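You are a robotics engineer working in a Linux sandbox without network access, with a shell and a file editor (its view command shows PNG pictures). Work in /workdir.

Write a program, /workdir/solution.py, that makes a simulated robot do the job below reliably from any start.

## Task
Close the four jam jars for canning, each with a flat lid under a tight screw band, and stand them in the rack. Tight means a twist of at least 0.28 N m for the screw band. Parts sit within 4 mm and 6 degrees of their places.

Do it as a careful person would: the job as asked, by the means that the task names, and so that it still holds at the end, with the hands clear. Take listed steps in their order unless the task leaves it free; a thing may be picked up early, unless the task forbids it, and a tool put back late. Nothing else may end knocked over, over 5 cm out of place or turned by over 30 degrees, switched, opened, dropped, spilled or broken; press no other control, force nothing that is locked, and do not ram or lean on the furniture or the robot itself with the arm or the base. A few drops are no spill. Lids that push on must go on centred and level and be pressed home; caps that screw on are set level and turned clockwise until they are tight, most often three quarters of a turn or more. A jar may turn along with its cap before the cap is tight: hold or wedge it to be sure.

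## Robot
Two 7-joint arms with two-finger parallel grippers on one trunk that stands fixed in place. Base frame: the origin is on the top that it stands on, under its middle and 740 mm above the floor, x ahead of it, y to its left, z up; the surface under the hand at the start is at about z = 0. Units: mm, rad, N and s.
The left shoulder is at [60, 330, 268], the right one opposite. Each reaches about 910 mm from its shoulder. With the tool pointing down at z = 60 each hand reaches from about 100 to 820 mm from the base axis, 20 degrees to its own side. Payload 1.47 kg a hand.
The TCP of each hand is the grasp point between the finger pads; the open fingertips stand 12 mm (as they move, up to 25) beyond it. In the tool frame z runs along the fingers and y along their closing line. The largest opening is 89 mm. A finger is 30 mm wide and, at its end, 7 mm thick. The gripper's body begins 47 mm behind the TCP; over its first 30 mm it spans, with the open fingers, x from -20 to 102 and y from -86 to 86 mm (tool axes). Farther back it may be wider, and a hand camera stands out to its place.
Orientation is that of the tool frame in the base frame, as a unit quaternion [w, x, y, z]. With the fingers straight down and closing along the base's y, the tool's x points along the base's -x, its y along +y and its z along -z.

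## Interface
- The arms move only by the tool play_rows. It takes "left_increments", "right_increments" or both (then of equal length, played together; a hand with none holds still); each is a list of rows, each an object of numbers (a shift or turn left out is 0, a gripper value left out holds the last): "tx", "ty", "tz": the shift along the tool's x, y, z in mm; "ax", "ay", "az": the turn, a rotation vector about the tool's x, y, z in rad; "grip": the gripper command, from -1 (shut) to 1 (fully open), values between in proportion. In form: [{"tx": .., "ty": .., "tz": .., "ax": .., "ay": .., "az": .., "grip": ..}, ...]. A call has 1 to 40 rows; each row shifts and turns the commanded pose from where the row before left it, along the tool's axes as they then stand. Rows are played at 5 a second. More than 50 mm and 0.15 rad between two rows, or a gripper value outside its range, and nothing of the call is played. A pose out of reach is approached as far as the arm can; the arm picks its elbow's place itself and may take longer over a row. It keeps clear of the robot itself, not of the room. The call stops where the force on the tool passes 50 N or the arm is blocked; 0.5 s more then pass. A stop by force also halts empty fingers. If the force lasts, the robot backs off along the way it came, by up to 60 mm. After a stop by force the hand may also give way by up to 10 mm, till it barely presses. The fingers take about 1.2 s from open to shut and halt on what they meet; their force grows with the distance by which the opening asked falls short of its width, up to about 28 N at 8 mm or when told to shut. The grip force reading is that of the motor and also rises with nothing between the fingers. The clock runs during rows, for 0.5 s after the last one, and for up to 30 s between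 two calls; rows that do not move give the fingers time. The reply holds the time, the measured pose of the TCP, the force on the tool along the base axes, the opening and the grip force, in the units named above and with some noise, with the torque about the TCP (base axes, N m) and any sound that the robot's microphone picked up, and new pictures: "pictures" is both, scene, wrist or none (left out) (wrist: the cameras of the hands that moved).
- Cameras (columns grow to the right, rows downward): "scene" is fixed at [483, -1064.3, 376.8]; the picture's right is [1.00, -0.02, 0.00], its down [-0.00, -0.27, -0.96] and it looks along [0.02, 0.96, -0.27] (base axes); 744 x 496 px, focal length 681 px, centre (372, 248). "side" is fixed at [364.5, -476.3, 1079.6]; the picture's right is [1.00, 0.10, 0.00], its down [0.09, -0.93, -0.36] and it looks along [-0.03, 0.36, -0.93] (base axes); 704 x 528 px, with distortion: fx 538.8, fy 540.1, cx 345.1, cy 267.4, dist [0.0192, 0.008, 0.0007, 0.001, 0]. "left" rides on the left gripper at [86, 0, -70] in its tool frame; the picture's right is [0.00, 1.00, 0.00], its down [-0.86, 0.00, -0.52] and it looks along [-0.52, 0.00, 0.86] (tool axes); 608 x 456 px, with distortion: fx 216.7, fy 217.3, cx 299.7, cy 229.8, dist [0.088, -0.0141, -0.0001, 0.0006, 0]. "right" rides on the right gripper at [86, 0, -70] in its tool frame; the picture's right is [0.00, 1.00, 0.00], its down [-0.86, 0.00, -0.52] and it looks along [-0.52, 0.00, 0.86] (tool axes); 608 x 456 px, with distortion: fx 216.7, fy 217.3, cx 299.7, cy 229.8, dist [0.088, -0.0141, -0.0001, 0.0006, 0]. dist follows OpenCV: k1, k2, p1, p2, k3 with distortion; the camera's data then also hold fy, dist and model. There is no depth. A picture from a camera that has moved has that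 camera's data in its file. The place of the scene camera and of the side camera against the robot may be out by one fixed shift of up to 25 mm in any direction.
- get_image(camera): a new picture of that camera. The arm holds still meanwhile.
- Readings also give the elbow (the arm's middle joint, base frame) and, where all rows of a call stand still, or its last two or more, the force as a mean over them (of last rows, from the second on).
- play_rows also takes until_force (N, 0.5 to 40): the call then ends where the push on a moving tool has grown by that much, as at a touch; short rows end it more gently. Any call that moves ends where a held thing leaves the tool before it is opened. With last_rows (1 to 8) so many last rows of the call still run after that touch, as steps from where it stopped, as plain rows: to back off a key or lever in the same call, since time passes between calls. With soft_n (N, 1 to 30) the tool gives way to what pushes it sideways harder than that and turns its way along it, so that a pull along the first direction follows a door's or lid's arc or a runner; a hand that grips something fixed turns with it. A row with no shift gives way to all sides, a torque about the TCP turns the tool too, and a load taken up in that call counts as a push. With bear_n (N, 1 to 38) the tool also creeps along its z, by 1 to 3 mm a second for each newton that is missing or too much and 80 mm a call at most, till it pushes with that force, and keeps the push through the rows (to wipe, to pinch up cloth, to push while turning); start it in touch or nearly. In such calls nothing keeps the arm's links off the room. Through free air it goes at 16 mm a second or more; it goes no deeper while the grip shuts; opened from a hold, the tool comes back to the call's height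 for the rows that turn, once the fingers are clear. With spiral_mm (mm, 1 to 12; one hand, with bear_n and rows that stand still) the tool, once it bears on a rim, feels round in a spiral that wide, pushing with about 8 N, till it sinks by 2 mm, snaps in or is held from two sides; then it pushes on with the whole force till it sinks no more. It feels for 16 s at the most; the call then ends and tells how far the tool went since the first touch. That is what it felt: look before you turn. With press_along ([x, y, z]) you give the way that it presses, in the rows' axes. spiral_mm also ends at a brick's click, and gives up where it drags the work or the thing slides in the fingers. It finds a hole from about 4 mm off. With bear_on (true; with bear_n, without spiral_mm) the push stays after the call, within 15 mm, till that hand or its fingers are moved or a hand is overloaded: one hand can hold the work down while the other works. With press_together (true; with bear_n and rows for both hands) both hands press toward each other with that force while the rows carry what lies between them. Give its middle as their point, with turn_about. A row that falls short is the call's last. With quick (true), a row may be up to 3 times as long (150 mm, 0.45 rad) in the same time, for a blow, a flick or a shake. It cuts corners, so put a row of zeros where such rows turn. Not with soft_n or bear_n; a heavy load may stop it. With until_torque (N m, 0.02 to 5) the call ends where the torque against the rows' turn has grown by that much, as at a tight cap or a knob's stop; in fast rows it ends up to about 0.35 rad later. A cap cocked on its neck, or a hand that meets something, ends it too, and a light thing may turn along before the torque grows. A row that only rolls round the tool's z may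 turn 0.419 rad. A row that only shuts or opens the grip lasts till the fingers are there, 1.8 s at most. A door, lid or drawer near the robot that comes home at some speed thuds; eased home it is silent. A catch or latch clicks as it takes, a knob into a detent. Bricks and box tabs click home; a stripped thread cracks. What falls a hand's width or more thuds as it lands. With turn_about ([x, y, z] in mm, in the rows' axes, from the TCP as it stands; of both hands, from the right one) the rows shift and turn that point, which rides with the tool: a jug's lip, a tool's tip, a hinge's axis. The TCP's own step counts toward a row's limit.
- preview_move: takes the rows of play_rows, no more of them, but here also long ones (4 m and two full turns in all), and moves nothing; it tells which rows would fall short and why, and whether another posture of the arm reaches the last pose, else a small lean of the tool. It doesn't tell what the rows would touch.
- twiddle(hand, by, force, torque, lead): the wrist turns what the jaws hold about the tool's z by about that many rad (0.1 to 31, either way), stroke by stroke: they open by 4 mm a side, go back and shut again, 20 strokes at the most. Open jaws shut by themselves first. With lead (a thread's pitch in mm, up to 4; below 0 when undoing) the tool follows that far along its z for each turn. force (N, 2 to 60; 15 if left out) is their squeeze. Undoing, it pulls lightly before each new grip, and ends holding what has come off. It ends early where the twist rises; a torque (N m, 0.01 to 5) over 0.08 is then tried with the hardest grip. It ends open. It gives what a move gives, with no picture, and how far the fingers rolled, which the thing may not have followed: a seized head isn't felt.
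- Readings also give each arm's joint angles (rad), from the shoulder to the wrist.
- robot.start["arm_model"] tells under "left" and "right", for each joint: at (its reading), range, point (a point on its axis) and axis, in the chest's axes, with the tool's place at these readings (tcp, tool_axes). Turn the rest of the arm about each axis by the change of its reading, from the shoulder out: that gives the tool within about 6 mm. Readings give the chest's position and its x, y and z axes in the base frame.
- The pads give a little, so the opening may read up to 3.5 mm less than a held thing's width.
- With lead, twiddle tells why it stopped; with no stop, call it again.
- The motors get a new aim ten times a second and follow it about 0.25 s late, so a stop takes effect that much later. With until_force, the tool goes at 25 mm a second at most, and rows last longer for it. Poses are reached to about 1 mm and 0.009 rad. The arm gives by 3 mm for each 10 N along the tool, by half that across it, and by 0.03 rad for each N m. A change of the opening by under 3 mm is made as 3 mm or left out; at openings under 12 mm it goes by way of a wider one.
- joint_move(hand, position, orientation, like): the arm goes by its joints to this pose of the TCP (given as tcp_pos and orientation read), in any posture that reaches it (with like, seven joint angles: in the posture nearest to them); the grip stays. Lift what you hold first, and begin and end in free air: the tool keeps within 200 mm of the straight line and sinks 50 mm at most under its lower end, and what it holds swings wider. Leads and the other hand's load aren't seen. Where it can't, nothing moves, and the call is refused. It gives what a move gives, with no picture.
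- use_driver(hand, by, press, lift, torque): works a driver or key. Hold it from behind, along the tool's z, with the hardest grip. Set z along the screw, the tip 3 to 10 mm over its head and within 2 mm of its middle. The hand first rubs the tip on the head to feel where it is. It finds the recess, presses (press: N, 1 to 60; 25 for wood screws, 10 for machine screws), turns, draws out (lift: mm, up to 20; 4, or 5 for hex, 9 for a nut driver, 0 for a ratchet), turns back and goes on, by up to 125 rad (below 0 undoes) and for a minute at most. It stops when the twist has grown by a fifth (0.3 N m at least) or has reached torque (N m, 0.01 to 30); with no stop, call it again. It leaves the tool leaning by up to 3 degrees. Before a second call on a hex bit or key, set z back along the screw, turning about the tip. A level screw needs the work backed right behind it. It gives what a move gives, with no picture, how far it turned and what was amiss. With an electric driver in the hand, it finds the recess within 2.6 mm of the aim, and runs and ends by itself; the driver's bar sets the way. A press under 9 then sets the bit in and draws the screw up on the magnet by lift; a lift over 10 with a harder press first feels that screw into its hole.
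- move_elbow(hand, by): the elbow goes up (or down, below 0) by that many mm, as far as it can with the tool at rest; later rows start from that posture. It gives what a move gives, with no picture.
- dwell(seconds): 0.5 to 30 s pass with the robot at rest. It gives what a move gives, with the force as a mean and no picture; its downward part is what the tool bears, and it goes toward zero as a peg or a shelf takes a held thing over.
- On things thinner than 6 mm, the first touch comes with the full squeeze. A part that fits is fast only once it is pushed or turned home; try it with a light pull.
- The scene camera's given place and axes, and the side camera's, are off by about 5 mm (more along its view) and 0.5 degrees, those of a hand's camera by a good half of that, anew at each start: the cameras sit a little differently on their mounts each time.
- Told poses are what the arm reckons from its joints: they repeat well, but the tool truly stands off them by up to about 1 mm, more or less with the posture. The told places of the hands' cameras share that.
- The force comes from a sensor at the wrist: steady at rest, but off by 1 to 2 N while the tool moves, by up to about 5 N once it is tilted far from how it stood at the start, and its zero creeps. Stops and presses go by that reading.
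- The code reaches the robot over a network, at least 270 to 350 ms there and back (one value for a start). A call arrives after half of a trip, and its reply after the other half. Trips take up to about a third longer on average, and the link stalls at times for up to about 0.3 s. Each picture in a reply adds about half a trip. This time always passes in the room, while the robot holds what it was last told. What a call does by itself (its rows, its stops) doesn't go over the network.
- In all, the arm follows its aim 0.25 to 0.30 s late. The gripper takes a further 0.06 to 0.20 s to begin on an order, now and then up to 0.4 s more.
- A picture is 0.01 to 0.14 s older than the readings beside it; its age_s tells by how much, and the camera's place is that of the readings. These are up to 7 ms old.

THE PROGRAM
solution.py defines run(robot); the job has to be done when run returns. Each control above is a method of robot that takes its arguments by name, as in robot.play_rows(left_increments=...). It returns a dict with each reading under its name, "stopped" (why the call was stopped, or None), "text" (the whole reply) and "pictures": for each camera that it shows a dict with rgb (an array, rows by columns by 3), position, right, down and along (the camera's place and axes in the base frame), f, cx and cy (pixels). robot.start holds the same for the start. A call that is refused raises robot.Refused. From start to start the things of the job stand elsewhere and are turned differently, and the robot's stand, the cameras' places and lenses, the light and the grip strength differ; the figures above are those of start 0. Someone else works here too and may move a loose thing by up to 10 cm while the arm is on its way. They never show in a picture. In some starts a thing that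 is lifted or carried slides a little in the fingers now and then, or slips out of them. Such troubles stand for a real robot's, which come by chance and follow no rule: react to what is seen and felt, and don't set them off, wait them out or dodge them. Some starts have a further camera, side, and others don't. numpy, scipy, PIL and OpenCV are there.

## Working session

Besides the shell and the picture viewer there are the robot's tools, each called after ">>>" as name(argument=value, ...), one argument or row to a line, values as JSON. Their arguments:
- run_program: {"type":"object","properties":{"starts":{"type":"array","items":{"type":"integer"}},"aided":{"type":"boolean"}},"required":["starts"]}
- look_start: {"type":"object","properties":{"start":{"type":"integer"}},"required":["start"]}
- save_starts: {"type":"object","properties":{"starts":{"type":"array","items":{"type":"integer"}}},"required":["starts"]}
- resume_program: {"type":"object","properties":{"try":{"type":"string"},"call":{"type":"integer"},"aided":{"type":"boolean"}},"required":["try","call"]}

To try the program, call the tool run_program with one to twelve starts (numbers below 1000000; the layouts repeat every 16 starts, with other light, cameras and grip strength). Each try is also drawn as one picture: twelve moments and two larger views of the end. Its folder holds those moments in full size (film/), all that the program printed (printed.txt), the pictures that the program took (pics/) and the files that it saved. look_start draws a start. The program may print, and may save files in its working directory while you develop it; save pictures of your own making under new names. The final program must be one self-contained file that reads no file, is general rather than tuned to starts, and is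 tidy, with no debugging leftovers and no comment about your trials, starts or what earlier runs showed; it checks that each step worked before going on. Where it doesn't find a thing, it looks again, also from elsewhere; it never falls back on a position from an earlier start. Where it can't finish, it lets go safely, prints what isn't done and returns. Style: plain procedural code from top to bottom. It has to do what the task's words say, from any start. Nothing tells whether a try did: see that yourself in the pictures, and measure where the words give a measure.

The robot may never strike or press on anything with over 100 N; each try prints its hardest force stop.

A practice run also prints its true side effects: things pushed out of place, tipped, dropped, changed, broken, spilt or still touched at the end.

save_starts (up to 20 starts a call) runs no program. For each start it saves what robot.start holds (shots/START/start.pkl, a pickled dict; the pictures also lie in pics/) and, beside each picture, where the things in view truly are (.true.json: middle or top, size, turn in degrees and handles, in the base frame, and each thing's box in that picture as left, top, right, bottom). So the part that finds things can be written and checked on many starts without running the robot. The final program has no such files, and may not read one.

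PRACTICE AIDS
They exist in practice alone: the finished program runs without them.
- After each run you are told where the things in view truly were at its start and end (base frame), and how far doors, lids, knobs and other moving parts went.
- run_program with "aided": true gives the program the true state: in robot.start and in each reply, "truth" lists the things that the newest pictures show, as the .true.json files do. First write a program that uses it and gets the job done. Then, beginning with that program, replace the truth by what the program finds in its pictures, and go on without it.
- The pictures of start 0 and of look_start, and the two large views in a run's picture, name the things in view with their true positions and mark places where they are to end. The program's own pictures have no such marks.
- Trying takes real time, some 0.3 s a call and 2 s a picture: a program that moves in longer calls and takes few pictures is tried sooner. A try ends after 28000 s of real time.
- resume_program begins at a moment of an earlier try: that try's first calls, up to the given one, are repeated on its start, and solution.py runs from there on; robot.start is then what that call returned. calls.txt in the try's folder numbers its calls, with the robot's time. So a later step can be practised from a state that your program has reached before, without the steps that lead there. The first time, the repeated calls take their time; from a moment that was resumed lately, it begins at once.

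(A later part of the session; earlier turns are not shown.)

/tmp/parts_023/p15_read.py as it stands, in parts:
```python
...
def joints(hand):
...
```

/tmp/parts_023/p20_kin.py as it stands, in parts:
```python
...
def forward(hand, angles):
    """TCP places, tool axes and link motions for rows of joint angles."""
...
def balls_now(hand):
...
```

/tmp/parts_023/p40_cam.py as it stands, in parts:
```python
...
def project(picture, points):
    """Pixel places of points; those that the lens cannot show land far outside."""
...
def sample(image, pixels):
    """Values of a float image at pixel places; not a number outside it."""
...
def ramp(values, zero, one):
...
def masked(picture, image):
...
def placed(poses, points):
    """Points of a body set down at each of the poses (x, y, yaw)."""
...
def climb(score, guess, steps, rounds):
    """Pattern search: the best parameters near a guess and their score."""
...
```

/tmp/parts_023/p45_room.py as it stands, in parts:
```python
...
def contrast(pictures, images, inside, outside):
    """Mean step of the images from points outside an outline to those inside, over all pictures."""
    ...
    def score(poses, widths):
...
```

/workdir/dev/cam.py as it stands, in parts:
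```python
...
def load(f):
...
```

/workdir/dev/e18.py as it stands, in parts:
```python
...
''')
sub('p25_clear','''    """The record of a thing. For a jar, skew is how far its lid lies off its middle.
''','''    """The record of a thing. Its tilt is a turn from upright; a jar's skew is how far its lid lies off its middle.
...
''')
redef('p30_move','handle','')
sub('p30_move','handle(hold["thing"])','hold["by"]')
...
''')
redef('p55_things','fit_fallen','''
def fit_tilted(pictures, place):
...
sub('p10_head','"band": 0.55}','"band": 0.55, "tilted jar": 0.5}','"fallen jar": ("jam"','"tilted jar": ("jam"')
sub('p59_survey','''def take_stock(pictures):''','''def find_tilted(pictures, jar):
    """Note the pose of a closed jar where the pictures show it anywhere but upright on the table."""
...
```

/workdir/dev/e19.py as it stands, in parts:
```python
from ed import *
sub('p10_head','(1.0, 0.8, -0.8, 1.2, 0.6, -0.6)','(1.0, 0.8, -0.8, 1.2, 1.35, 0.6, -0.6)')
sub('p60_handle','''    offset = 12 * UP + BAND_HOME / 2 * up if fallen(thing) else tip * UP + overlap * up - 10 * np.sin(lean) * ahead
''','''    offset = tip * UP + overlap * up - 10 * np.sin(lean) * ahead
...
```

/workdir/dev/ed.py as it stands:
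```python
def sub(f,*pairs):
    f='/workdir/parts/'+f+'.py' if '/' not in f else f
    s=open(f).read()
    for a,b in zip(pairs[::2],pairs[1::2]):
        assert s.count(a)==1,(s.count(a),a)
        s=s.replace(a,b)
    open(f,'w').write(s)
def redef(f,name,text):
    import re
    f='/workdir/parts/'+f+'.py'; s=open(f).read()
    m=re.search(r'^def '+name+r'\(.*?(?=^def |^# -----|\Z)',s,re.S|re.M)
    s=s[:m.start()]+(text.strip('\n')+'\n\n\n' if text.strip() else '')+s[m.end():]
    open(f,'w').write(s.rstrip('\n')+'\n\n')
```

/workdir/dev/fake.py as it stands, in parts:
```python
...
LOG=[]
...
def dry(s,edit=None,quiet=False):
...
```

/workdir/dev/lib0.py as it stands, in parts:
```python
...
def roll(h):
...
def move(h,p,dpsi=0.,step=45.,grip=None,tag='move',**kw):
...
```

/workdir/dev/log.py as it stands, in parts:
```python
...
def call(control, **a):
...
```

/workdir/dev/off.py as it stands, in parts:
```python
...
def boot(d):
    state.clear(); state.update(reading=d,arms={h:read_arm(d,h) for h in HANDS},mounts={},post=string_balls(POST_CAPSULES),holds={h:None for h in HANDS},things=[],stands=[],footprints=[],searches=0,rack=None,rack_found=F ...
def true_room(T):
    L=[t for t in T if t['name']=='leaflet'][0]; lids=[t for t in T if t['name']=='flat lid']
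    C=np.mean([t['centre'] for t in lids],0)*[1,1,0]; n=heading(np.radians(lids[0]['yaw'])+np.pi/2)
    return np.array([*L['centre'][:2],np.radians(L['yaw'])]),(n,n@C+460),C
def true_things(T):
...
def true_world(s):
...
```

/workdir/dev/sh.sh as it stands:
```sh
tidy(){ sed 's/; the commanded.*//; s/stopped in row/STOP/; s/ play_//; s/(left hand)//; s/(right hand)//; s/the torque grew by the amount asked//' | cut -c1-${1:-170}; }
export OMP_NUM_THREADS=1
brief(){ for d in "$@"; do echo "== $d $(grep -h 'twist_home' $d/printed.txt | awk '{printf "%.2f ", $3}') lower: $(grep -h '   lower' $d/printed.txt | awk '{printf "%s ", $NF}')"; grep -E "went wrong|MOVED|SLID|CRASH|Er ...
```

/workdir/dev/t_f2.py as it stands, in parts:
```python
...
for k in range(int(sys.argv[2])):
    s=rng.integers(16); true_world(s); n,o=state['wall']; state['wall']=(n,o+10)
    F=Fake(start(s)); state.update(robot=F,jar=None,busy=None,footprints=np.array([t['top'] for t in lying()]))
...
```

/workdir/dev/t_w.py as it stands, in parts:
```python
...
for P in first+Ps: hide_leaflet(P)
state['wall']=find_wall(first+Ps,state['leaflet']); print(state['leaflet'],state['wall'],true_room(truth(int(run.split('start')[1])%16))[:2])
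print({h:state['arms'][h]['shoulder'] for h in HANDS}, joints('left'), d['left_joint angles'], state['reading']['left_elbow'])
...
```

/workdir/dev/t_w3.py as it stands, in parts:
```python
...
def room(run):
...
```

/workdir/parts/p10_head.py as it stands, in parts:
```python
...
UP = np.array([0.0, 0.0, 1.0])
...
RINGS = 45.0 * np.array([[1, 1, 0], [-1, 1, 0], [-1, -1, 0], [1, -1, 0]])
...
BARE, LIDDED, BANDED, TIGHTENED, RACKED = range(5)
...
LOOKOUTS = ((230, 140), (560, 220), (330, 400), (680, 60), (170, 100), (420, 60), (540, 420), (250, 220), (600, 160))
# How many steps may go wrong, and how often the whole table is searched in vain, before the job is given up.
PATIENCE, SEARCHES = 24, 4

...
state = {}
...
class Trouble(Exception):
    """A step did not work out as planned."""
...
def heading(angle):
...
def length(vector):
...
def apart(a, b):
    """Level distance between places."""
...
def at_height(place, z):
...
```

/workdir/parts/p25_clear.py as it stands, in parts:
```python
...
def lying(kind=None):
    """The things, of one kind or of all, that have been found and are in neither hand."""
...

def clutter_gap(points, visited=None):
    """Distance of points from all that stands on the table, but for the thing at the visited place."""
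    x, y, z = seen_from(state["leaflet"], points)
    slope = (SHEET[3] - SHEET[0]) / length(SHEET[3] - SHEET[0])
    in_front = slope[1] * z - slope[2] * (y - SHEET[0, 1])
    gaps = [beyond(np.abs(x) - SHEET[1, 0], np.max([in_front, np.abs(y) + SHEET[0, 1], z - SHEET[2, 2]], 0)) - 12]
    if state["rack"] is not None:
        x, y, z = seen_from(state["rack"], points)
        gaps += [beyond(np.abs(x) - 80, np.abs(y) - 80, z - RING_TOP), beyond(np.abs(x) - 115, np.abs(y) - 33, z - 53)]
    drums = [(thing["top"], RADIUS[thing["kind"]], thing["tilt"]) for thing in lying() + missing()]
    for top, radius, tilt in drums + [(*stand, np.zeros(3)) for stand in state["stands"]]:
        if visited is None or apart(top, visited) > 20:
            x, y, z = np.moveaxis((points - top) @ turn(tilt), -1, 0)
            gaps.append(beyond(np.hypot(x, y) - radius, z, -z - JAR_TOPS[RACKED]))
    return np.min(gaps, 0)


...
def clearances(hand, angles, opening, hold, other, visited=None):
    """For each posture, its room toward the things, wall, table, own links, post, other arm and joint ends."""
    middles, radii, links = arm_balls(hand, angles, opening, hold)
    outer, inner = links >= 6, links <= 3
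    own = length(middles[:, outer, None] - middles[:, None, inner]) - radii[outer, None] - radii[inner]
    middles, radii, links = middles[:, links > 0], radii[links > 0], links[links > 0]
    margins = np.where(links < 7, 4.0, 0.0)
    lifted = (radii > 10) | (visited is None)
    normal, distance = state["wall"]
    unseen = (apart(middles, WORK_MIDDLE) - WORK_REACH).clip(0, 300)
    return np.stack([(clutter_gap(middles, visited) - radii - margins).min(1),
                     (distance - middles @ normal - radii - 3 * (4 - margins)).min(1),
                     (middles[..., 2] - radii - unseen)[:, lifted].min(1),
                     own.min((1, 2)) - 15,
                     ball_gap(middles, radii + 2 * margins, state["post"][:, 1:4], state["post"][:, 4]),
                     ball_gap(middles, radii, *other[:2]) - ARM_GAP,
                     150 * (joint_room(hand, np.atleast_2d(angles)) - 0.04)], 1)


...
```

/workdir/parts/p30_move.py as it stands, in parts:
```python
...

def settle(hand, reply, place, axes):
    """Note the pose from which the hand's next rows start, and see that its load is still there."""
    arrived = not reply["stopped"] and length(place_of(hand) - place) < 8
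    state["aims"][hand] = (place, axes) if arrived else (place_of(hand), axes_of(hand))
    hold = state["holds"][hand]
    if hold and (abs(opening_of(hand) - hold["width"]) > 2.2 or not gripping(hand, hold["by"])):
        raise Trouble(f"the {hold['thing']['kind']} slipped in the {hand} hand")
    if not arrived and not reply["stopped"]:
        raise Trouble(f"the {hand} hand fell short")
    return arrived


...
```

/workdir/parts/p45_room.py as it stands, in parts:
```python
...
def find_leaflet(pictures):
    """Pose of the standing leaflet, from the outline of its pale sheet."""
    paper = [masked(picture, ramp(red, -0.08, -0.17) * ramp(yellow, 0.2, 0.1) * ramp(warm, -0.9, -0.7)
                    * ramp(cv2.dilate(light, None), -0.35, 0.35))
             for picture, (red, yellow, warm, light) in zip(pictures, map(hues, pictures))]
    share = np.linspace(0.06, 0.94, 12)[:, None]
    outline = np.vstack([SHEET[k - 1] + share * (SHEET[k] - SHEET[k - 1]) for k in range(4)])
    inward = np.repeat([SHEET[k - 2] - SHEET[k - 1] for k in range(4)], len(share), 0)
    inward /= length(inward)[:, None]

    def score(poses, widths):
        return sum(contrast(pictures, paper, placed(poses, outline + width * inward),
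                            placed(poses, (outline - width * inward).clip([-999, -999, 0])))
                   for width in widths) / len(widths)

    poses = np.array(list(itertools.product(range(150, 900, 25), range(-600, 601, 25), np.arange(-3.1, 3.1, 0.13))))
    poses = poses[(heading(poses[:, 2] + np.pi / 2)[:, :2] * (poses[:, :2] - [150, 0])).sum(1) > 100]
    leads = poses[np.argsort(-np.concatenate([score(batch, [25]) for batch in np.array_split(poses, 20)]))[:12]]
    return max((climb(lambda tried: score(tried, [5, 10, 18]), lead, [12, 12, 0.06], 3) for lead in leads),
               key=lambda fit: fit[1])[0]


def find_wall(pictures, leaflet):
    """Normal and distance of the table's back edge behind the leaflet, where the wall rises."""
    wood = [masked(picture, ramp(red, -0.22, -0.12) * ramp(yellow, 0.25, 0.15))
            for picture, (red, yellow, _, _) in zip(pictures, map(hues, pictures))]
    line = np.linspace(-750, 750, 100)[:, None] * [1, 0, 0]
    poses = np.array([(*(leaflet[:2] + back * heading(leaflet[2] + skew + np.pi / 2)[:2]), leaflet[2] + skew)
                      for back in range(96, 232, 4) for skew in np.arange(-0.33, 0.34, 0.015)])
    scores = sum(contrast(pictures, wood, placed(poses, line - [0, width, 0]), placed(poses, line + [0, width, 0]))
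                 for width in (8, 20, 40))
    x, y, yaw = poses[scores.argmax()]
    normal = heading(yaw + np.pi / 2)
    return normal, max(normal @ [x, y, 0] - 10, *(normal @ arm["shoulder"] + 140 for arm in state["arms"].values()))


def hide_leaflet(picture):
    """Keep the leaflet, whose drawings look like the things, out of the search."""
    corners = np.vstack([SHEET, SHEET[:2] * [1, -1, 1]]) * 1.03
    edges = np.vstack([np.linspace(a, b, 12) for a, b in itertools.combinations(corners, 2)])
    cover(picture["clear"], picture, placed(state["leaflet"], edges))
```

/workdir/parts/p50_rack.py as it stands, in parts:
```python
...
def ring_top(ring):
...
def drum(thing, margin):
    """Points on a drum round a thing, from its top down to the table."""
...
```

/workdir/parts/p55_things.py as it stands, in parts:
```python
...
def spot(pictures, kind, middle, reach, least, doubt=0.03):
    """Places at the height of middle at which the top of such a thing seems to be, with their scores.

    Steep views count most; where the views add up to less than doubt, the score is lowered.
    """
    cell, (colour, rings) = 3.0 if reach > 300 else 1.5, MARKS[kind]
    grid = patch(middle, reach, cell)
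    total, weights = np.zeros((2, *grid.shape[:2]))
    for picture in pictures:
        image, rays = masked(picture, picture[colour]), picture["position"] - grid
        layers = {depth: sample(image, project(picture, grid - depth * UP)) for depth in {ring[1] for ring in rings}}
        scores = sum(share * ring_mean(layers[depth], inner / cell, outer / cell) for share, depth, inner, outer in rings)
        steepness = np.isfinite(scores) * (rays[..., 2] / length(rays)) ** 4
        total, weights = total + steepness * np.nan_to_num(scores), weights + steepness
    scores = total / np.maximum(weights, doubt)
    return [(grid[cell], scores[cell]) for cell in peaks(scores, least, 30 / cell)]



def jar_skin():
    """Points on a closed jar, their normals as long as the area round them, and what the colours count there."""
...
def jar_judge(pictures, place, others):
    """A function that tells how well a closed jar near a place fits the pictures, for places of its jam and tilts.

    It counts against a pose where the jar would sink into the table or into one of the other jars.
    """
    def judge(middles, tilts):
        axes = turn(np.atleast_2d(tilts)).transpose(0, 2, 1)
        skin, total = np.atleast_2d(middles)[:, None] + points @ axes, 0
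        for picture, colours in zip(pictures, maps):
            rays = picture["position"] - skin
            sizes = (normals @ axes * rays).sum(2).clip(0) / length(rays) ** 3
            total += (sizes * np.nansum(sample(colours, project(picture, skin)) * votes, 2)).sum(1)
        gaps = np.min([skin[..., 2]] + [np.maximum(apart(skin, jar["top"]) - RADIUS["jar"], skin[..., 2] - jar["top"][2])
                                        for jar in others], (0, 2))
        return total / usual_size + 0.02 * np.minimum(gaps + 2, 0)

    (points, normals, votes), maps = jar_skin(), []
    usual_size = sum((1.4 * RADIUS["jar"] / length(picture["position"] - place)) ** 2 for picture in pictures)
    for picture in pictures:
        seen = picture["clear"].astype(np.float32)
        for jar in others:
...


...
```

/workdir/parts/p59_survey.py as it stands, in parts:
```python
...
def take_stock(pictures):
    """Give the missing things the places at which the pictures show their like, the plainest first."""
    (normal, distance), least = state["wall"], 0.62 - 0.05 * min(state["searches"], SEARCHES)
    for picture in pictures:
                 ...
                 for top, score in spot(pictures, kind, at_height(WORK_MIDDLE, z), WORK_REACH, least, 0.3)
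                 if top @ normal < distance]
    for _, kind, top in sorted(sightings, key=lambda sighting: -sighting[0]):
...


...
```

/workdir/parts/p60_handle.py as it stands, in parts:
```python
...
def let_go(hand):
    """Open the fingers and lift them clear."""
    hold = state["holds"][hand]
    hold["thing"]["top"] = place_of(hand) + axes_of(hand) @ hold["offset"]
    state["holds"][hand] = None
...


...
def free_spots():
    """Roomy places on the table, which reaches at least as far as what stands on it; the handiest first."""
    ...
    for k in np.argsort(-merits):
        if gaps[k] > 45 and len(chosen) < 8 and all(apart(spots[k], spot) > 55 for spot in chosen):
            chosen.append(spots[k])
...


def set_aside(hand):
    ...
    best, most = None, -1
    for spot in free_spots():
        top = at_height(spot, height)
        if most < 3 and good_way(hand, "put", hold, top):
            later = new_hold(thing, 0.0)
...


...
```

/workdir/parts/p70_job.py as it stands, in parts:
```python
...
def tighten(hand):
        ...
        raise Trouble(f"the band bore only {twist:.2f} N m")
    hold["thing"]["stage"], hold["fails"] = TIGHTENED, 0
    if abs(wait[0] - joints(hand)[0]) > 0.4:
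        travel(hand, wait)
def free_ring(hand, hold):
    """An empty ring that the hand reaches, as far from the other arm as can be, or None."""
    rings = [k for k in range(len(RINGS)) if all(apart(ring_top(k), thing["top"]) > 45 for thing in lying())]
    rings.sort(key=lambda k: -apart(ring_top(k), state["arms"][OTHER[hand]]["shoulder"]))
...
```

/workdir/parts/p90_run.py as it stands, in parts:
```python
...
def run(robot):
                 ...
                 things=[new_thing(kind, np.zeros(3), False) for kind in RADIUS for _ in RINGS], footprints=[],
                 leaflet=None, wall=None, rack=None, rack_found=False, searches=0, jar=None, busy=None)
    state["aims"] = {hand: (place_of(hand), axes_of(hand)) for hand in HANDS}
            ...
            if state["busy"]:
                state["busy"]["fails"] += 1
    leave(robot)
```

```bash
cd /workdir/dev; cp -r ../parts /tmp/parts_024; cat > e20.py <<'EOF'
from ed import *
redef('p45_room','find_wall','''
def find_wall(pictures, leaflet):
    """Rows of normal and distance for the lines that may be the table's back edge, where the wall rises."""
    xs, ys = np.arange(-750, 751, 4.0), np.arange(-250, 550, 4.0)
    grid = placed(leaflet, np.stack(np.meshgrid(xs, ys, [0.0]), -1).reshape(-1, 3)).reshape(len(ys), len(xs), 3)
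    views = [sample(masked(picture, ramp(red, -0.22, -0.12) * ramp(yellow, 0.25, 0.15)), project(picture, grid))
             for picture, (red, yellow, _, _) in zip(pictures, map(hues, pictures))]
    seen = np.isfinite(views).sum(0)
    wood = np.nansum(views, 0) / np.where(seen, seen, np.nan)
    steps = sum(np.nan_to_num(np.roll(wood, rows, 0) - np.roll(wood, -rows, 0)) for rows in (2, 5, 10))
    backs, skews = np.array(list(itertools.product(range(96, 232, 4), np.arange(-0.33, 0.34, 0.015)))).T
    lines = (backs / np.cos(skews))[:, None] + np.tan(skews)[:, None] * xs
    scores = steps[np.searchsorted(ys + 2, lines), np.arange(len(xs))].sum(1)
    likely = np.flatnonzero(scores >= scores.max() - 0.07 * abs(scores.max()))
    kept = [scores.argmax(), likely[skews[likely].argmin()], likely[skews[likely].argmax()]]
    normals = heading(leaflet[2] + skews[kept] + np.pi / 2)
    distances = [normals @ at_height(leaflet, 0) + backs[kept] - 10]
    distances += [normals @ arm["shoulder"] + 140 for arm in state["arms"].values()]
    return np.column_stack([normals, np.max(distances, 0)])
''')
sub('p25_clear','''def clutter_gap(points''','''def wall_gap(points):
    return (state["wall"][:, 3] - points @ state["wall"][:, :3].T).min(-1, initial=np.inf)


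def clutter_gap(points''',
'''    normal, distance = state["wall"]
''','',
'(distance - middles @ normal - radii - 3 * (4 - margins))','(wall_gap(middles) - radii - 3 * (4 - margins))')
sub('p59_survey','''    (normal, distance), least = state["wall"], 0.62''','''    least = 0.62''','if top @ normal < distance]','if wall_gap(top) > 0]')
sub('p30_move','''def settle(hand''','''def note_bump(hand):
    """Count a move that was blocked. Where the wall is near, take it to stand right at the arm."""
    middles, radii, links = balls_now(hand)
    gap = (wall_gap(middles) - radii)[:, links > 3].min()
    state["bumps"] += 1
    if gap < 90:
        state["wall"][:, 3] -= max(gap, 0) + 10


def settle(hand''',
'''    hold = state["holds"][hand]
    if hold and (abs(opening''','''    if "blocked" in (reply["stopped"] or ""):
        note_bump(hand)
    hold = state["holds"][hand]
    if hold and (abs(opening''')
redef('p30_move','swing','''
def move_joints(hand, posture):
    """Take the arm to a posture in one joint move. False where it is stopped on the way."""
    places, axes, _ = forward(hand, posture)
    reply = call("joint_move", hand=hand, position=places[0].tolist(), like=posture.tolist(),
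                 orientation=np.roll(Rotation.from_matrix(axes[0]).as_quat(), 1).tolist())
    return settle(hand, reply, places[0], axes[0])


def swing(hand, posture, halvings=3):
    """Move the joints to a posture, in parts where the wrist swings far or the robot refuses. False where that fails."""
    start = joints(hand)
    steady = np.abs(np.linspace(start[5], posture[5], 20)).min() > 0.4 and abs(posture[4] - start[4]) < 0.8
    if steady or not halvings or np.abs(posture - start)[:6].max() < 0.6:
        try:
            if move_joints(hand, posture):
                return np.abs(joints(hand) - posture).max() < 1
        except state["robot"].Refused:
            if not halvings:
                return False
        else:
            move_joints(hand, start)
            raise Trouble(f"the {hand} arm was stopped on its way")
    return swing(hand, (start + posture) / 2, halvings - 1) and swing(hand, posture, halvings - 1)
''')
sub('p10_head','''# How many steps may go wrong, and how often the whole table is searched in vain, before the job is given up.
PATIENCE, SEARCHES = 24, 4''','''# How many steps may go wrong, how many moves may be blocked and how often the
# whole table is searched in vain, before the job is given up.
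PATIENCE, BUMPS, SEARCHES = 24, 3, 4''')
sub('p90_run','leaflet=None, wall=None, rack=None, rack_found=False, searches=0, jar=None, busy=None)',
'''leaflet=None, wall=np.zeros((0, 4)), rack=None, rack_found=False, searches=0, bumps=0,
                 jar=None, busy=None)''',
'''                state["busy"]["fails"] += 1
''','''                state["busy"]["fails"] += 1
        if state["bumps"] >= BUMPS:
            break
''')
sub('p70_job','''    rings = [k for k in range(len(RINGS)) if all(apart(ring_top(k), thing["top"]) > 45 for thing in lying())]''',
'''    rings = [k for k in range(len(RINGS)) if all(apart(ring_top(k), drum(thing, 0)).min() > 42 for thing in lying())]''',
'''    hold["thing"]["stage"], hold["fails"] = TIGHTENED, 0
''','''    hold["thing"].update(stage=TIGHTENED, fails=0)
    hold["fails"] = 0
''')
sub('p55_things','''        return total / usual_size + 0.02 * np.minimum(gaps + 2, 0)''','''        return total / usual_size + 0.02 * np.minimum(gaps + 2, 0) - (length(tilts) > 2)''',
'''It counts against a pose where the jar would sink into the table or into one of the other jars.''',
'''It counts against a pose where the jar would stand on its head, or sink into the table or one of the other jars.''',
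'''30 / cell)]



def''','''30 / cell)]


def''')
sub('p60_handle','len(chosen) < 8 and','len(chosen) < 24 and',
'''    for spot in free_spots():
        top = at_height(spot, height)
        if most < 3 and good_way''','''    for rank, spot in enumerate(free_spots()):
        top = at_height(spot, height)
        if most < (3 if rank < 8 else 0) and good_way''')
sub('/workdir/dev/off.py',"(n,n@C+460),C","np.array([[*n,n@C+470]]),C","searches=0,","searches=0,bumps=0,")
sub('/workdir/dev/fake.py',"true_world(s); n,o=state['wall']; state['wall']=(n,o+10)","true_world(s)")
EOF
python e20.py; grep -n "wall" ../parts/*.py t_f2.py t_w4.py t_w.py; cat t_w4.py t_f2.py; grep -n "contrast(" ../parts/*.py
```

```text
../parts/p25_clear.py:51:def wall_gap(points):
../parts/p25_clear.py:52:    return (state["wall"][:, 3] - points @ state["wall"][:, :3].T).min(-1, initial=np.inf)
../parts/p25_clear.py:79:    """For each posture, its room toward the things, wall, table, own links, post, other arm and joint ends."""
../parts/p25_clear.py:88:                     (wall_gap(middles) - radii - 3 * (4 - margins)).min(1),
../parts/p30_move.py:10:    """Count a move that was blocked. Where the wall is near, take it to stand right at the arm."""
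../parts/p30_move.py:12:    gap = (wall_gap(middles) - radii)[:, links > 3].min()
../parts/p30_move.py:15:        state["wall"][:, 3] -= max(gap, 0) + 10
../parts/p45_room.py:32:def find_wall(pictures, leaflet):
../parts/p45_room.py:33:    """Rows of normal and distance for the lines that may be the table's back edge, where the wall rises."""
../parts/p59_survey.py:30:    """Find the leaflet and the wall, with the hands only raised and turned on the spot. Gives the pictures."""
../parts/p59_survey.py:45:    state["wall"] = find_wall(first + pictures, state["leaflet"])
../parts/p59_survey.py:113:                 if wall_gap(top) > 0]
../parts/p90_run.py:70:                 leaflet=None, wall=np.zeros((0, 4)), rack=None, rack_found=False, searches=0, bumps=0,
t_f2.py:5:    s=rng.integers(16); true_world(s); n,o=state['wall']; state['wall']=(n,o+10)
t_w4.py:11:    pickle.dump((scores_of(Ps,L),L,n,C,[state['arms'][h]['shoulder'] for h in HANDS]),open(f'/tmp/wall_{run}.pkl','wb'))
t_w.py:7:state['wall']=find_wall(first+Ps,state['leaflet']); print(state['leaflet'],state['wall'],true_room(truth(int(run.split('start')[1])%16))[:2])
from t_w3 import *
def scores_of(pictures,leaflet):
    wood = [masked(picture, ramp(red, -0.22, -0.12) * ramp(yellow, 0.25, 0.15)) for picture, (red, yellow, _, _) in zip(pictures, map(hues, pictures))]
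    g=np.stack(np.meshgrid(np.arange(-750,751,4.),np.arange(-250,550,4.),[0.]),-1)[:,:,0]
    G=placed(leaflet,g.reshape(-1,3)).reshape(g.shape)
    return np.array([sample(w,project(P,G)) for P,w in zip(pictures,wood)],np.float16)
runs=sorted(os.path.basename(d) for d in glob.glob('/workdir/runs/0[12]*') if os.path.exists(d+'/p006.pkl') and os.path.exists(d+'/start.pkl') and d[14:17] not in ('012','016','017','018','019'))
for run in runs[int(sys.argv[1])::2]:
    Ps,L,(n,o),C=room(run); f=f'/workdir/runs/{run}/p007.pkl'
    L=pickle.load(open(f,'rb'))['state']['leaflet'] if os.path.exists(f) else np.array([416,340,.035])
    pickle.dump((scores_of(Ps,L),L,n,C,[state['arms'][h]['shoulder'] for h in HANDS]),open(f'/tmp/wall_{run}.pkl','wb'))
import fake; from fake import *
off.look=lambda hand,target:True
rng=np.random.default_rng(int(sys.argv[1]))
for k in range(int(sys.argv[2])):
    s=rng.integers(16); true_world(s); n,o=state['wall']; state['wall']=(n,o+10)
    F=Fake(start(s)); state.update(robot=F,jar=None,busy=None,footprints=np.array([t['top'] for t in lying()]))
    for h in HANDS: F.set(h,state['rests'][h])
    state['reading']=F.r; state['aims']={h:(place_of(h),axes_of(h)) for h in HANDS}
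    jar=lying('jar')[0]; jar.update(stage=TIGHTENED,top=np.array([-900,0,0.]))
    if k%2:
        while True:
            m=np.array([rng.uniform(200,650),rng.uniform(-350,350),29.])
            if clutter_gap(m)>45 and m@n<o-80: break
        th=np.pi/2
    else: m=at_height(state['rack'],52); th=rng.uniform(.3,1.1)
    jar['tilt']=th*heading(rng.uniform(0,6.3)); jar['top']=m+43*turn(jar['tilt'])[:,2]
    LOG.clear(); t=time.time(); err=''
    try:
        off.take_next(); off.use_load(loaded_hands()[0])
    except Trouble as e: err=str(e)
    print(s,m.round(),round(th,2),' '.join(LOG).strip(),err,f'{time.time()-t:.0f}s moves {F.n}',flush=True)
../parts/p45_room.py:4:def contrast(pictures, images, inside, outside):
../parts/p45_room.py:21:        return sum(contrast(pictures, paper, placed(poses, outline + width * inward),
```

```bash
cd /workdir/dev; source sh.sh; cat t_w3.py; python - <<'EOF'
from ed import *
redef('p45_room','contrast','')
sub('p45_room','''    def score(poses, widths):
        return sum(contrast(pictures, paper, placed(poses, outline + width * inward),
                            placed(poses, (outline - width * inward).clip([-999, -999, 0])))
                   for width in widths) / len(widths)
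''','''    def contrast(poses, width):
        inside = placed(poses, outline + width * inward)
        outside = placed(poses, (outline - width * inward).clip([-np.inf, -np.inf, 0]))
        return sum(np.nan_to_num(sample(image, project(picture, inside)) - sample(image, project(picture, outside)))
                   for picture, image in zip(pictures, paper)).mean(-1)
''','''    leads = poses[np.argsort(-np.concatenate([score(batch, [25]) for batch in np.array_split(poses, 20)]))[:12]]
    return max((climb(lambda tried: score(tried, [5, 10, 18]), lead, [12, 12, 0.06], 3) for lead in leads),
               key=lambda fit: fit[1])[0]''','''    leads = poses[np.argsort(-np.concatenate([contrast(batch, 25) for batch in np.array_split(poses, 20)]))[:12]]
    fits = [climb(lambda tried: sum(contrast(tried, width) for width in (5, 10, 18)), lead, [12, 12, 0.06], 3)
            for lead in leads]
    return max(fits, key=lambda fit: fit[1])[0]''')
sub('/workdir/dev/t_f2.py',"; n,o=state['wall']; state['wall']=(n,o+10)","","m@n<o-80","wall_gap(m)>90")
EOF
cat > t_w6.py <<'EOF'
from t_w3 import *
runs=sorted(os.path.basename(f)[5:-4] for f in glob.glob('/tmp/wall_*.pkl'))
out={}
for run in runs[int(sys.argv[1])::2]:
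    Ps=room(run)[0]; _,L,n,C,_=pickle.load(open(f'/tmp/wall_{run}.pkl','rb'))
    t=time.time(); state['wall']=find_wall(Ps,L); t=time.time()-t
    e=wall_gap(np.array([C+480*n+k*np.cross(n,UP) for k in (-400,0,400)])); out[run]=(state['wall'],L,e)
    if e.max()>-3 or e.min()<-38: print(run,e.round(),round(t,2),flush=True)
pickle.dump(out,open(f'/tmp/walls{sys.argv[1]}.pkl','wb'))
EOF
(python t_w6.py 0 & python t_w6.py 1; wait) 2>&1 | tail -30
```

```text
from off import *
def room(run):
    d=pickle.load(open(f'/workdir/runs/{run}/start.pkl','rb')); boot(d)
    first=[develop(raw,c) for c,raw in d['pictures'].items() if c!='side']
    Ds=[loadp(f) for f in sorted(glob.glob(f'/workdir/runs/{run}/p00[1-6].pkl'))]
    Ps=first+[dev(D) for D in Ds if D['ctx']=='learn_room']
    L,W,C=true_room(truth(int(run.split('start')[1])%16)); state['leaflet']=L
    for P in Ps: hide_leaflet(P)
    return Ps,L,W,C
if __name__=='__main__':
    Ps,L,(n,o),C=room(sys.argv[1]); t=np.cross(n,UP); rows=[]
    g=C+460*n+np.arange(-800,800,3)[None,:,None]*t+np.arange(150,-150,-3)[:,None,None]*n
    for P in Ps:
        red,yellow,warm,light=hues(P)
        a=np.nan_to_num(sample(P['rgb'].astype(np.float32),project(P,g))); w=sample(masked(P,ramp(red, -0.22, -0.12) * ramp(yellow, 0.25, 0.15)),project(P,g))
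        b=np.dstack([np.nan_to_num(w)*255]*2+[np.where(np.isnan(w),160,w*255)]); a[50,::4]=(0,255,0); b[50,::4]=(255,0,0)
        rows.append([a.astype(np.uint8),b.astype(np.uint8)])
    show(rows)
011_start51 [-22. -12.  -2.] 0.11
011_start60 [-26. -41. -56.] 0.05
014_start81 [-15.  -3.   5.] 0.05
020_start100 [-10. -22. -48.] 0.05
023_start138 [-20. -30. -39.] 0.1
```

```bash
cd /workdir/dev; source sh.sh; cat > t_dry.py <<'EOF'
from fake import *
W={**pickle.load(open('/tmp/walls0.pkl','rb')),**pickle.load(open('/tmp/walls1.pkl','rb'))}
for s in map(int,sys.argv[1:]):
    c=[v for r,v in W.items() if int(r.split('start')[1])%16==s]
    w,L,e=min(c,key=lambda v:v[2].sum())
    t=time.time(); err=dry(s,lambda:state.update(wall=w,leaflet=L),quiet=True); print(s,e.round(),err or 'ok',sum('ASIDE' in l for l in LOG),state['robot'].n,f'{time.time()-t:.0f}s',flush=True)
EOF
(timeout 570 python t_dry.py 0 2 4 6 8 10 12 14 & timeout 570 python t_dry.py 1 3 5 7 9 11 13 15; wait) 2>&1 | tail -40
```

```text
1 [ -9. -13. -19.] ok 3 136 25s
0 [-12. -17. -29.] ok 3 113 44s
3 [-34. -27. -25.] ok 2 129 21s
5 [-16. -20. -30.] ok 2 134 56s
2 [-22. -27. -32.] ok 2 139 79s
7 [-20. -20. -24.] ok 2 113 24s
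4 [-10. -22. -48.] ok 4 119 28s
9 [-27. -24. -23.] ok 1 104 43s
11 [-29. -18. -17.] ok 3 138 54s
6 [-26. -22. -19.] ok 3 166 78s
13 [-26. -19. -15.] ok 3 111 50s
8 [ -8. -20. -32.] ok 2 111 42s
10 [-20. -30. -39.] ok 2 114 18s
15 [-15. -12. -10.] ok 3 133 19s
12 [-26. -41. -56.] ok 2 115 20s
14 [-12. -15. -23.] ok 2 137 49s
```

```bash
cd /workdir; python dev/build.py log
```

```text
2065 lines
```

>>> run_program(
  starts=[144,145,146,148,150,152,156,158],
)

```text
start 144: the program ran to its end; ended at 991 s after 476 calls; force stops 0; side effects: none; picture: runs/025_start144/film.png
truly, at the start (base frame, mm): canning rack middle [431.0, -119.0, 27.0], turned 115.0 degrees; strawberry jam jar middle [252.0, 3.0, 38.0], turned 153.0 degrees; flat lid middle [182.0, 98.0, 22.0], turned -45.0 degrees; strawberry jam jar middle [619.0, -222.0, 38.0], turned 120.0 degrees; flat lid middle [592.0, -313.0, 22.0], turned -45.0 degrees; strawberry jam jar middle [308.0, 97.0, 38.0], turned 130.0 degrees; flat lid middle [115.0, 30.0, 22.0], turned -45.0 degrees; strawberry jam jar middle [283.0, -345.0, 38.0], turned -98.0 degrees; flat lid middle [525.0, -381.0, 22.0], turned -45.0 degrees; screw band middle [72.0, 197.0, 7.0], turned 164.0 degrees; screw band middle [815.0, -259.0, 7.0], turned -96.0 degrees; screw band middle [186.0, -224.0, 7.0], turned -51.0 degrees; screw band middle [595.0, -415.0, 7.0], turned 139.0 degrees; leaflet middle [643.0, 9.0, 133.0], turned -48.0 degrees
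truly, at the end (base frame, mm): canning rack middle [431.0, -119.0, 27.0], turned 115.0 degrees; strawberry jam jar middle [371.0, -96.0, 46.0], turned -47.0 degrees; flat lid middle [454.0, -58.0, 84.0], turned 177.0 degrees; strawberry jam jar middle [411.0, -178.0, 46.0], turned 10.0 degrees; flat lid middle [410.0, -178.0, 84.0], turned -175.0 degrees; strawberry jam jar middle [454.0, -59.0, 46.0], turned 8.0 degrees; flat lid middle [371.0, -96.0, 84.0], turned 107.0 degrees; strawberry jam jar middle [491.0, -141.0, 46.0], turned 140.0 degrees; flat lid middle [491.0, -141.0, 84.0], turned 141.0 degrees; screw band middle [454.0, -59.0, 81.0], turned 10.0 degrees; screw band middle [411.0, -178.0, 81.0], turned -163.0 degrees; screw band middle [371.0, -96.0, 81.0], turned 161.0 degrees; screw band middle [491.0, -141.0, 81.0], turned -162.0 degrees; leaflet middle [643.0, 9.0, 133.0], turned -48.0 degrees

start 145: the program ran to its end; ended at 968 s after 467 calls; force stops 0; side effects: none; picture: runs/025_start145/film.png
truly, at the start (base frame, mm): canning rack middle [398.0, 79.0, 27.0], turned -179.0 degrees; strawberry jam jar middle [226.0, -135.0, 38.0], turned 156.0 degrees; flat lid middle [110.0, 48.0, 22.0], turned 0.0 degrees; strawberry jam jar middle [611.0, 171.0, 38.0], turned -77.0 degrees; flat lid middle [690.0, 48.0, 22.0], turned 0.0 degrees; strawberry jam jar middle [354.0, -151.0, 38.0], turned 11.0 degrees; flat lid middle [110.0, -48.0, 22.0], turned 0.0 degrees; strawberry jam jar middle [590.0, -85.0, 38.0], turned 78.0 degrees; flat lid middle [690.0, -48.0, 22.0], turned 0.0 degrees; screw band middle [-2.0, 206.0, 7.0], turned -167.0 degrees; screw band middle [839.0, 34.0, 7.0], turned 169.0 degrees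; screw band middle [221.0, -19.0, 7.0], turned 56.0 degrees; screw band middle [800.0, -108.0, 7.0], turned -1.0 degrees; leaflet middle [418.0, 340.0, 133.0], turned 2.0 degrees
truly, at the end (base frame, mm): canning rack middle [398.0, 79.0, 27.0], turned -179.0 degrees; strawberry jam jar middle [352.0, 124.0, 46.0], turned 42.0 degrees; flat lid middle [444.0, 35.0, 84.0], turned -91.0 degrees; strawberry jam jar middle [442.0, 124.0, 46.0], turned 39.0 degrees; flat lid middle [441.0, 124.0, 84.0], turned 178.0 degrees; strawberry jam jar middle [445.0, 36.0, 46.0], turned -43.0 degrees; flat lid middle [353.0, 124.0, 84.0], turned -115.0 degrees; strawberry jam jar middle [353.0, 34.0, 46.0], turned -61.0 degrees; flat lid middle [352.0, 34.0, 84.0], turned -168.0 degrees; screw band middle [352.0, 124.0, 81.0], turned 144.0 degrees; screw band middle [353.0, 34.0, 81.0], turned 136.0 degrees; screw band middle [442.0, 124.0, 81.0], turned 52.0 degrees; screw band middle [445.0, 36.0, 81.0], turned 178.0 degrees; leaflet middle [418.0, 340.0, 133.0], turned 2.0 degrees

start 146: the program ran to its end; ended at 1000 s after 469 calls; force stops 0; side effects: none; picture: runs/025_start146/film.png
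truly, at the start (base frame, mm): canning rack middle [356.0, 42.0, 27.0], turned 131.0 degrees; strawberry jam jar middle [750.0, 346.0, 38.0], turned -159.0 degrees; flat lid middle [593.0, 313.0, 22.0], turned -135.0 degrees; strawberry jam jar middle [285.0, 284.0, 38.0], turned 55.0 degrees; flat lid middle [182.0, -98.0, 22.0], turned -135.0 degrees; strawberry jam jar middle [447.0, 329.0, 38.0], turned 33.0 degrees; flat lid middle [525.0, 380.0, 22.0], turned -135.0 degrees; strawberry jam jar middle [167.0, 222.0, 38.0], turned -122.0 degrees; flat lid middle [115.0, -30.0, 22.0], turned -135.0 degrees; screw band middle [401.0, 200.0, 7.0], turned -58.0 degrees; screw band middle [240.0, -176.0, 7.0], turned -144.0 degrees; screw band middle [628.0, 494.0, 7.0], turned 34.0 degrees; screw band middle [1.0, -213.0, 7.0], turned -173.0 degrees; leaflet middle [639.0, -47.0, 133.0], turned -129.0 degrees
truly, at the end (base frame, mm): canning rack middle [356.0, 42.0, 27.0], turned 131.0 degrees; strawberry jam jar middle [291.0, 47.0, 46.0], turned 112.0 degrees; flat lid middle [291.0, 48.0, 84.0], turned 168.0 degrees; strawberry jam jar middle [352.0, -22.0, 46.0], turned -89.0 degrees; flat lid middle [360.0, 106.0, 84.0], turned 125.0 degrees; strawberry jam jar middle [419.0, 39.0, 46.0], turned -126.0 degrees; flat lid middle [420.0, 40.0, 84.0], turned 59.0 degrees; strawberry jam jar middle [360.0, 106.0, 46.0], turned -14.0 degrees; flat lid middle [353.0, -23.0, 84.0], turned 177.0 degrees; screw band middle [419.0, 39.0, 81.0], turned -118.0 degrees; screw band middle [360.0, 106.0, 81.0], turned -153.0 degrees; screw band middle [291.0, 47.0, 81.0], turned 84.0 degrees; screw band middle [352.0, -22.0, 81.0], turned 99.0 degrees; leaflet middle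 [639.0, -47.0, 133.0], turned -129.0 degrees

start 148: the program ran to its end; ended at 1007 s after 529 calls; force stops 0; side effects: none; picture: runs/025_start148/film.png
truly, at the start (base frame, mm): canning rack middle [387.0, 2.0, 27.0], turned 70.0 degrees; strawberry jam jar middle [210.0, 68.0, 38.0], turned 113.0 degrees; flat lid middle [110.0, 48.0, 22.0], turned 0.0 degrees; strawberry jam jar middle [574.0, 42.0, 38.0], turned 17.0 degrees; flat lid middle [690.0, 48.0, 22.0], turned 0.0 degrees; strawberry jam jar middle [94.0, -192.0, 38.0], turned -96.0 degrees; flat lid middle [110.0, -48.0, 22.0], turned 0.0 degrees; strawberry jam jar middle [605.0, -89.0, 38.0], turned -88.0 degrees; flat lid middle [690.0, -48.0, 22.0], turned 0.0 degrees; screw band middle [17.0, -96.0, 7.0], turned -99.0 degrees; screw band middle [763.0, 179.0, 7.0], turned 174.0 degrees; screw band middle [246.0, -204.0, 7.0], turned 133.0 degrees; screw band middle [807.0, -62.0, 7.0], turned -2.0 degrees; leaflet middle [441.0, 308.0, 133.0], turned -13.0 degrees
truly, at the end (base frame, mm): canning rack middle [387.0, 2.0, 27.0], turned 70.0 degrees; strawberry jam jar middle [416.0, -55.0, 46.0], turned 29.0 degrees; flat lid middle [444.0, 28.0, 84.0], turned -144.0 degrees; strawberry jam jar middle [361.0, 60.0, 46.0], turned -19.0 degrees; flat lid middle [361.0, 60.0, 84.0], turned -26.0 degrees; strawberry jam jar middle [444.0, 28.0, 46.0], turned 113.0 degrees; flat lid middle [416.0, -54.0, 84.0], turned -172.0 degrees; strawberry jam jar middle [331.0, -25.0, 46.0], turned -114.0 degrees; flat lid middle [331.0, -26.0, 84.0], turned -55.0 degrees; screw band middle [361.0, 60.0, 81.0], turned 75.0 degrees; screw band middle [416.0, -55.0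, 81.0], turned -128.0 degrees; screw band middle [444.0, 28.0, 81.0], turned 153.0 degrees; screw band middle [331.0, -25.0, 81.0], turned 140.0 degrees; leaflet middle [441.0, 308.0, 133.0], turned -13.0 degrees

start 150: the program ran to its end; ended at 1497 s after 762 calls; force stops 0; side effects: none; picture: runs/025_start150/film.png
truly, at the start (base frame, mm): canning rack middle [287.0, 59.0, 27.0], turned 154.0 degrees; strawberry jam jar middle [688.0, 380.0, 38.0], turned -164.0 degrees; flat lid middle [522.0, 242.0, 22.0], turned -135.0 degrees; strawberry jam jar middle [196.0, -115.0, 38.0], turned -2.0 degrees; flat lid middle [112.0, -168.0, 22.0], turned -135.0 degrees; strawberry jam jar middle [372.0, 257.0, 38.0], turned -102.0 degrees; flat lid middle [454.0, 310.0, 22.0], turned -135.0 degrees; strawberry jam jar middle [-95.0, -195.0, 38.0], turned -146.0 degrees; flat lid middle [44.0, -100.0, 22.0], turned -135.0 degrees; screw band middle [595.0, 144.0, 7.0], turned -54.0 degrees; screw band middle [236.0, -306.0, 7.0], turned 157.0 degrees; screw band middle [484.0, 407.0, 7.0], turned 69.0 degrees; screw band middle [145.0, -229.0, 7.0], turned -4.0 degrees; leaflet middle [548.0, -164.0, 133.0], turned -137.0 degrees
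truly, at the end (base frame, mm): canning rack middle [287.0, 59.0, 27.0], turned 154.0 degrees; strawberry jam jar middle [267.0, 118.0, 46.0], turned 20.0 degrees; flat lid middle [346.0, 79.0, 84.0], turned -72.0 degrees; strawberry jam jar middle [243.0, -38.0, 31.0], turned -56.0 degrees; flat lid middle [527.0, 75.0, 2.0], turned -60.0 degrees; strawberry jam jar middle [307.0, 0.0, 46.0], turned 85.0 degrees; flat lid middle [266.0, 118.0, 84.0], turned 42.0 degrees; strawberry jam jar middle [347.0, 79.0, 46.0], turned -6.0 degrees; flat lid middle [307.0, -1.0, 84.0], turned -133.0 degrees; screw band middle [347.0, 79.0, 81.0], turned 141.0 degrees; screw band middle [307.0, 0.0, 81.0], turned 155.0 degrees; screw band middle [267.0, 118.0, 81.0], turned -33.0 degrees; screw band middle [145.0, -229.0, 7.0], turned -4.0 degrees; leaflet middle [548.0, -164.0, 133.0], turned -137.0 degrees

start 152: the program ran to its end; ended at 901 s after 434 calls; force stops 0; side effects: none; picture: runs/025_start152/film.png
truly, at the start (base frame, mm): canning rack middle [417.0, -111.0, 27.0], turned -47.0 degrees; strawberry jam jar middle [285.0, 82.0, 38.0], turned -131.0 degrees; flat lid middle [182.0, 98.0, 22.0], turned -45.0 degrees; strawberry jam jar middle [433.0, -352.0, 38.0], turned 37.0 degrees; flat lid middle [592.0, -313.0, 22.0], turned -45.0 degrees; strawberry jam jar middle [186.0, -186.0, 38.0], turned 147.0 degrees; flat lid middle [115.0, 30.0, 22.0], turned -45.0 degrees; strawberry jam jar middle [284.0, -278.0, 38.0], turned 162.0 degrees; flat lid middle [525.0, -381.0, 22.0], turned -45.0 degrees; screw band middle [102.0, 183.0, 7.0], turned 82.0 degrees; screw band middle [724.0, -319.0, 7.0], turned -175.0 degrees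; screw band middle [150.0, -72.0, 7.0], turned -163.0 degrees; screw band middle [596.0, -455.0, 7.0], turned 119.0 degrees; leaflet middle [635.0, -12.0, 133.0], turned -48.0 degrees
truly, at the end (base frame, mm): canning rack middle [417.0, -111.0, 27.0], turned -47.0 degrees; strawberry jam jar middle [421.0, -47.0, 46.0], turned 150.0 degrees; flat lid middle [355.0, -108.0, 84.0], turned -166.0 degrees; strawberry jam jar middle [416.0, -174.0, 46.0], turned -16.0 degrees; flat lid middle [417.0, -174.0, 84.0], turned -132.0 degrees; strawberry jam jar middle [481.0, -115.0, 46.0], turned -86.0 degrees; flat lid middle [422.0, -48.0, 84.0], turned -130.0 degrees; strawberry jam jar middle [355.0, -108.0, 46.0], turned 117.0 degrees; flat lid middle [481.0, -115.0, 84.0], turned -158.0 degrees; screw band middle [421.0, -47.0, 81.0], turned 51.0 degrees; screw band middle [355.0, -108.0, 81.0], turned -30.0 degrees; screw band middle [481.0, -115.0, 81.0], turned -106.0 degrees; screw band middle [416.0, -174.0, 81.0], turned -148.0 degrees; leaflet middle [635.0, -12.0, 133.0], turned -48.0 degrees

start 156: the program ran to its end; ended at 873 s after 434 calls; force stops 0; side effects: none; picture: runs/025_start156/film.png
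truly, at the start (base frame, mm): canning rack middle [295.0, 284.0, 27.0], turned -154.0 degrees; strawberry jam jar middle [506.0, 247.0, 38.0], turned 57.0 degrees; flat lid middle [592.0, 313.0, 22.0], turned -135.0 degrees; strawberry jam jar middle [393.0, 115.0, 38.0], turned -60.0 degrees; flat lid middle [182.0, -98.0, 22.0], turned -135.0 degrees; strawberry jam jar middle [608.0, 490.0, 38.0], turned 60.0 degrees; flat lid middle [525.0, 381.0, 22.0], turned -135.0 degrees; strawberry jam jar middle [236.0, 64.0, 38.0], turned -34.0 degrees; flat lid middle [115.0, -30.0, 22.0], turned -135.0 degrees; screw band middle [436.0, 438.0, 7.0], turned -117.0 degrees; screw band middle [292.0, -180.0, 7.0], turned 90.0 degrees; screw band middle [726.0, 394.0, 7.0], turned 79.0 degrees; screw band middle [110.0, 199.0, 7.0], turned 141.0 degrees; leaflet middle [569.0, -34.0, 133.0], turned -144.0 degrees
truly, at the end (base frame, mm): canning rack middle [295.0, 284.0, 27.0], turned -154.0 degrees; strawberry jam jar middle [356.0, 264.0, 46.0], turned -76.0 degrees; flat lid middle [356.0, 263.0, 84.0], turned 82.0 degrees; strawberry jam jar middle [235.0, 304.0, 46.0], turned -92.0 degrees; flat lid middle [276.0, 224.0, 84.0], turned 148.0 degrees; strawberry jam jar middle [316.0, 345.0, 46.0], turned -77.0 degrees; flat lid middle [315.0, 345.0, 84.0], turned 125.0 degrees; strawberry jam jar middle [276.0, 224.0, 46.0], turned -101.0 degrees; flat lid middle [235.0, 305.0, 84.0], turned -145.0 degrees; screw band middle [316.0, 345.0, 81.0], turned -120.0 degrees; screw band middle [276.0, 224.0, 81.0], turned -179.0 degrees; screw band middle [356.0, 264.0, 81.0], turned 51.0 degrees; screw band middle [235.0, 304.0, 81.0], turned -174.0 degrees; leaflet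 middle [569.0, -34.0, 133.0], turned -144.0 degrees

start 158: the program ran to its end; ended at 1011 s after 489 calls; force stops 0; side effects: none; picture: runs/025_start158/film.png
truly, at the start (base frame, mm): canning rack middle [388.0, 76.0, 27.0], turned -135.0 degrees; strawberry jam jar middle [526.0, 231.0, 38.0], turned 78.0 degrees; flat lid middle [592.0, 313.0, 22.0], turned -135.0 degrees; strawberry jam jar middle [146.0, 66.0, 38.0], turned -155.0 degrees; flat lid middle [182.0, -98.0, 22.0], turned -135.0 degrees; strawberry jam jar middle [575.0, 465.0, 38.0], turned -91.0 degrees; flat lid middle [525.0, 381.0, 22.0], turned -135.0 degrees; strawberry jam jar middle [254.0, 218.0, 38.0], turned -118.0 degrees; flat lid middle [115.0, -30.0, 22.0], turned -135.0 degrees; screw band middle [794.0, 344.0, 7.0], turned 95.0 degrees; screw band middle [285.0, -81.0, 7.0], turned 142.0 degrees; screw band middle [316.0, 319.0, 7.0], turned -51.0 degrees; screw band middle [-4.0, -199.0, 7.0], turned -133.0 degrees; leaflet middle [646.0, 18.0, 133.0], turned -130.0 degrees
truly, at the end (base frame, mm): canning rack middle [388.0, 76.0, 27.0], turned -135.0 degrees; strawberry jam jar middle [452.0, 77.0, 46.0], turned -77.0 degrees; flat lid middle [452.0, 77.0, 84.0], turned 47.0 degrees; strawberry jam jar middle [324.0, 76.0, 46.0], turned 28.0 degrees; flat lid middle [386.0, 13.0, 84.0], turned -77.0 degrees; strawberry jam jar middle [388.0, 139.0, 46.0], turned 106.0 degrees; flat lid middle [388.0, 139.0, 84.0], turned 56.0 degrees; strawberry jam jar middle [387.0, 12.0, 46.0], turned -158.0 degrees; flat lid middle [323.0, 76.0, 84.0], turned 31.0 degrees; screw band middle [387.0, 12.0, 81.0], turned 77.0 degrees; screw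 band middle [452.0, 77.0, 81.0], turned -132.0 degrees; screw band middle [388.0, 139.0, 81.0], turned -87.0 degrees; screw band middle [324.0, 76.0, 81.0], turned 26.0 degrees; leaflet middle [646.0, 18.0, 133.0], turned -130.0 degrees
```

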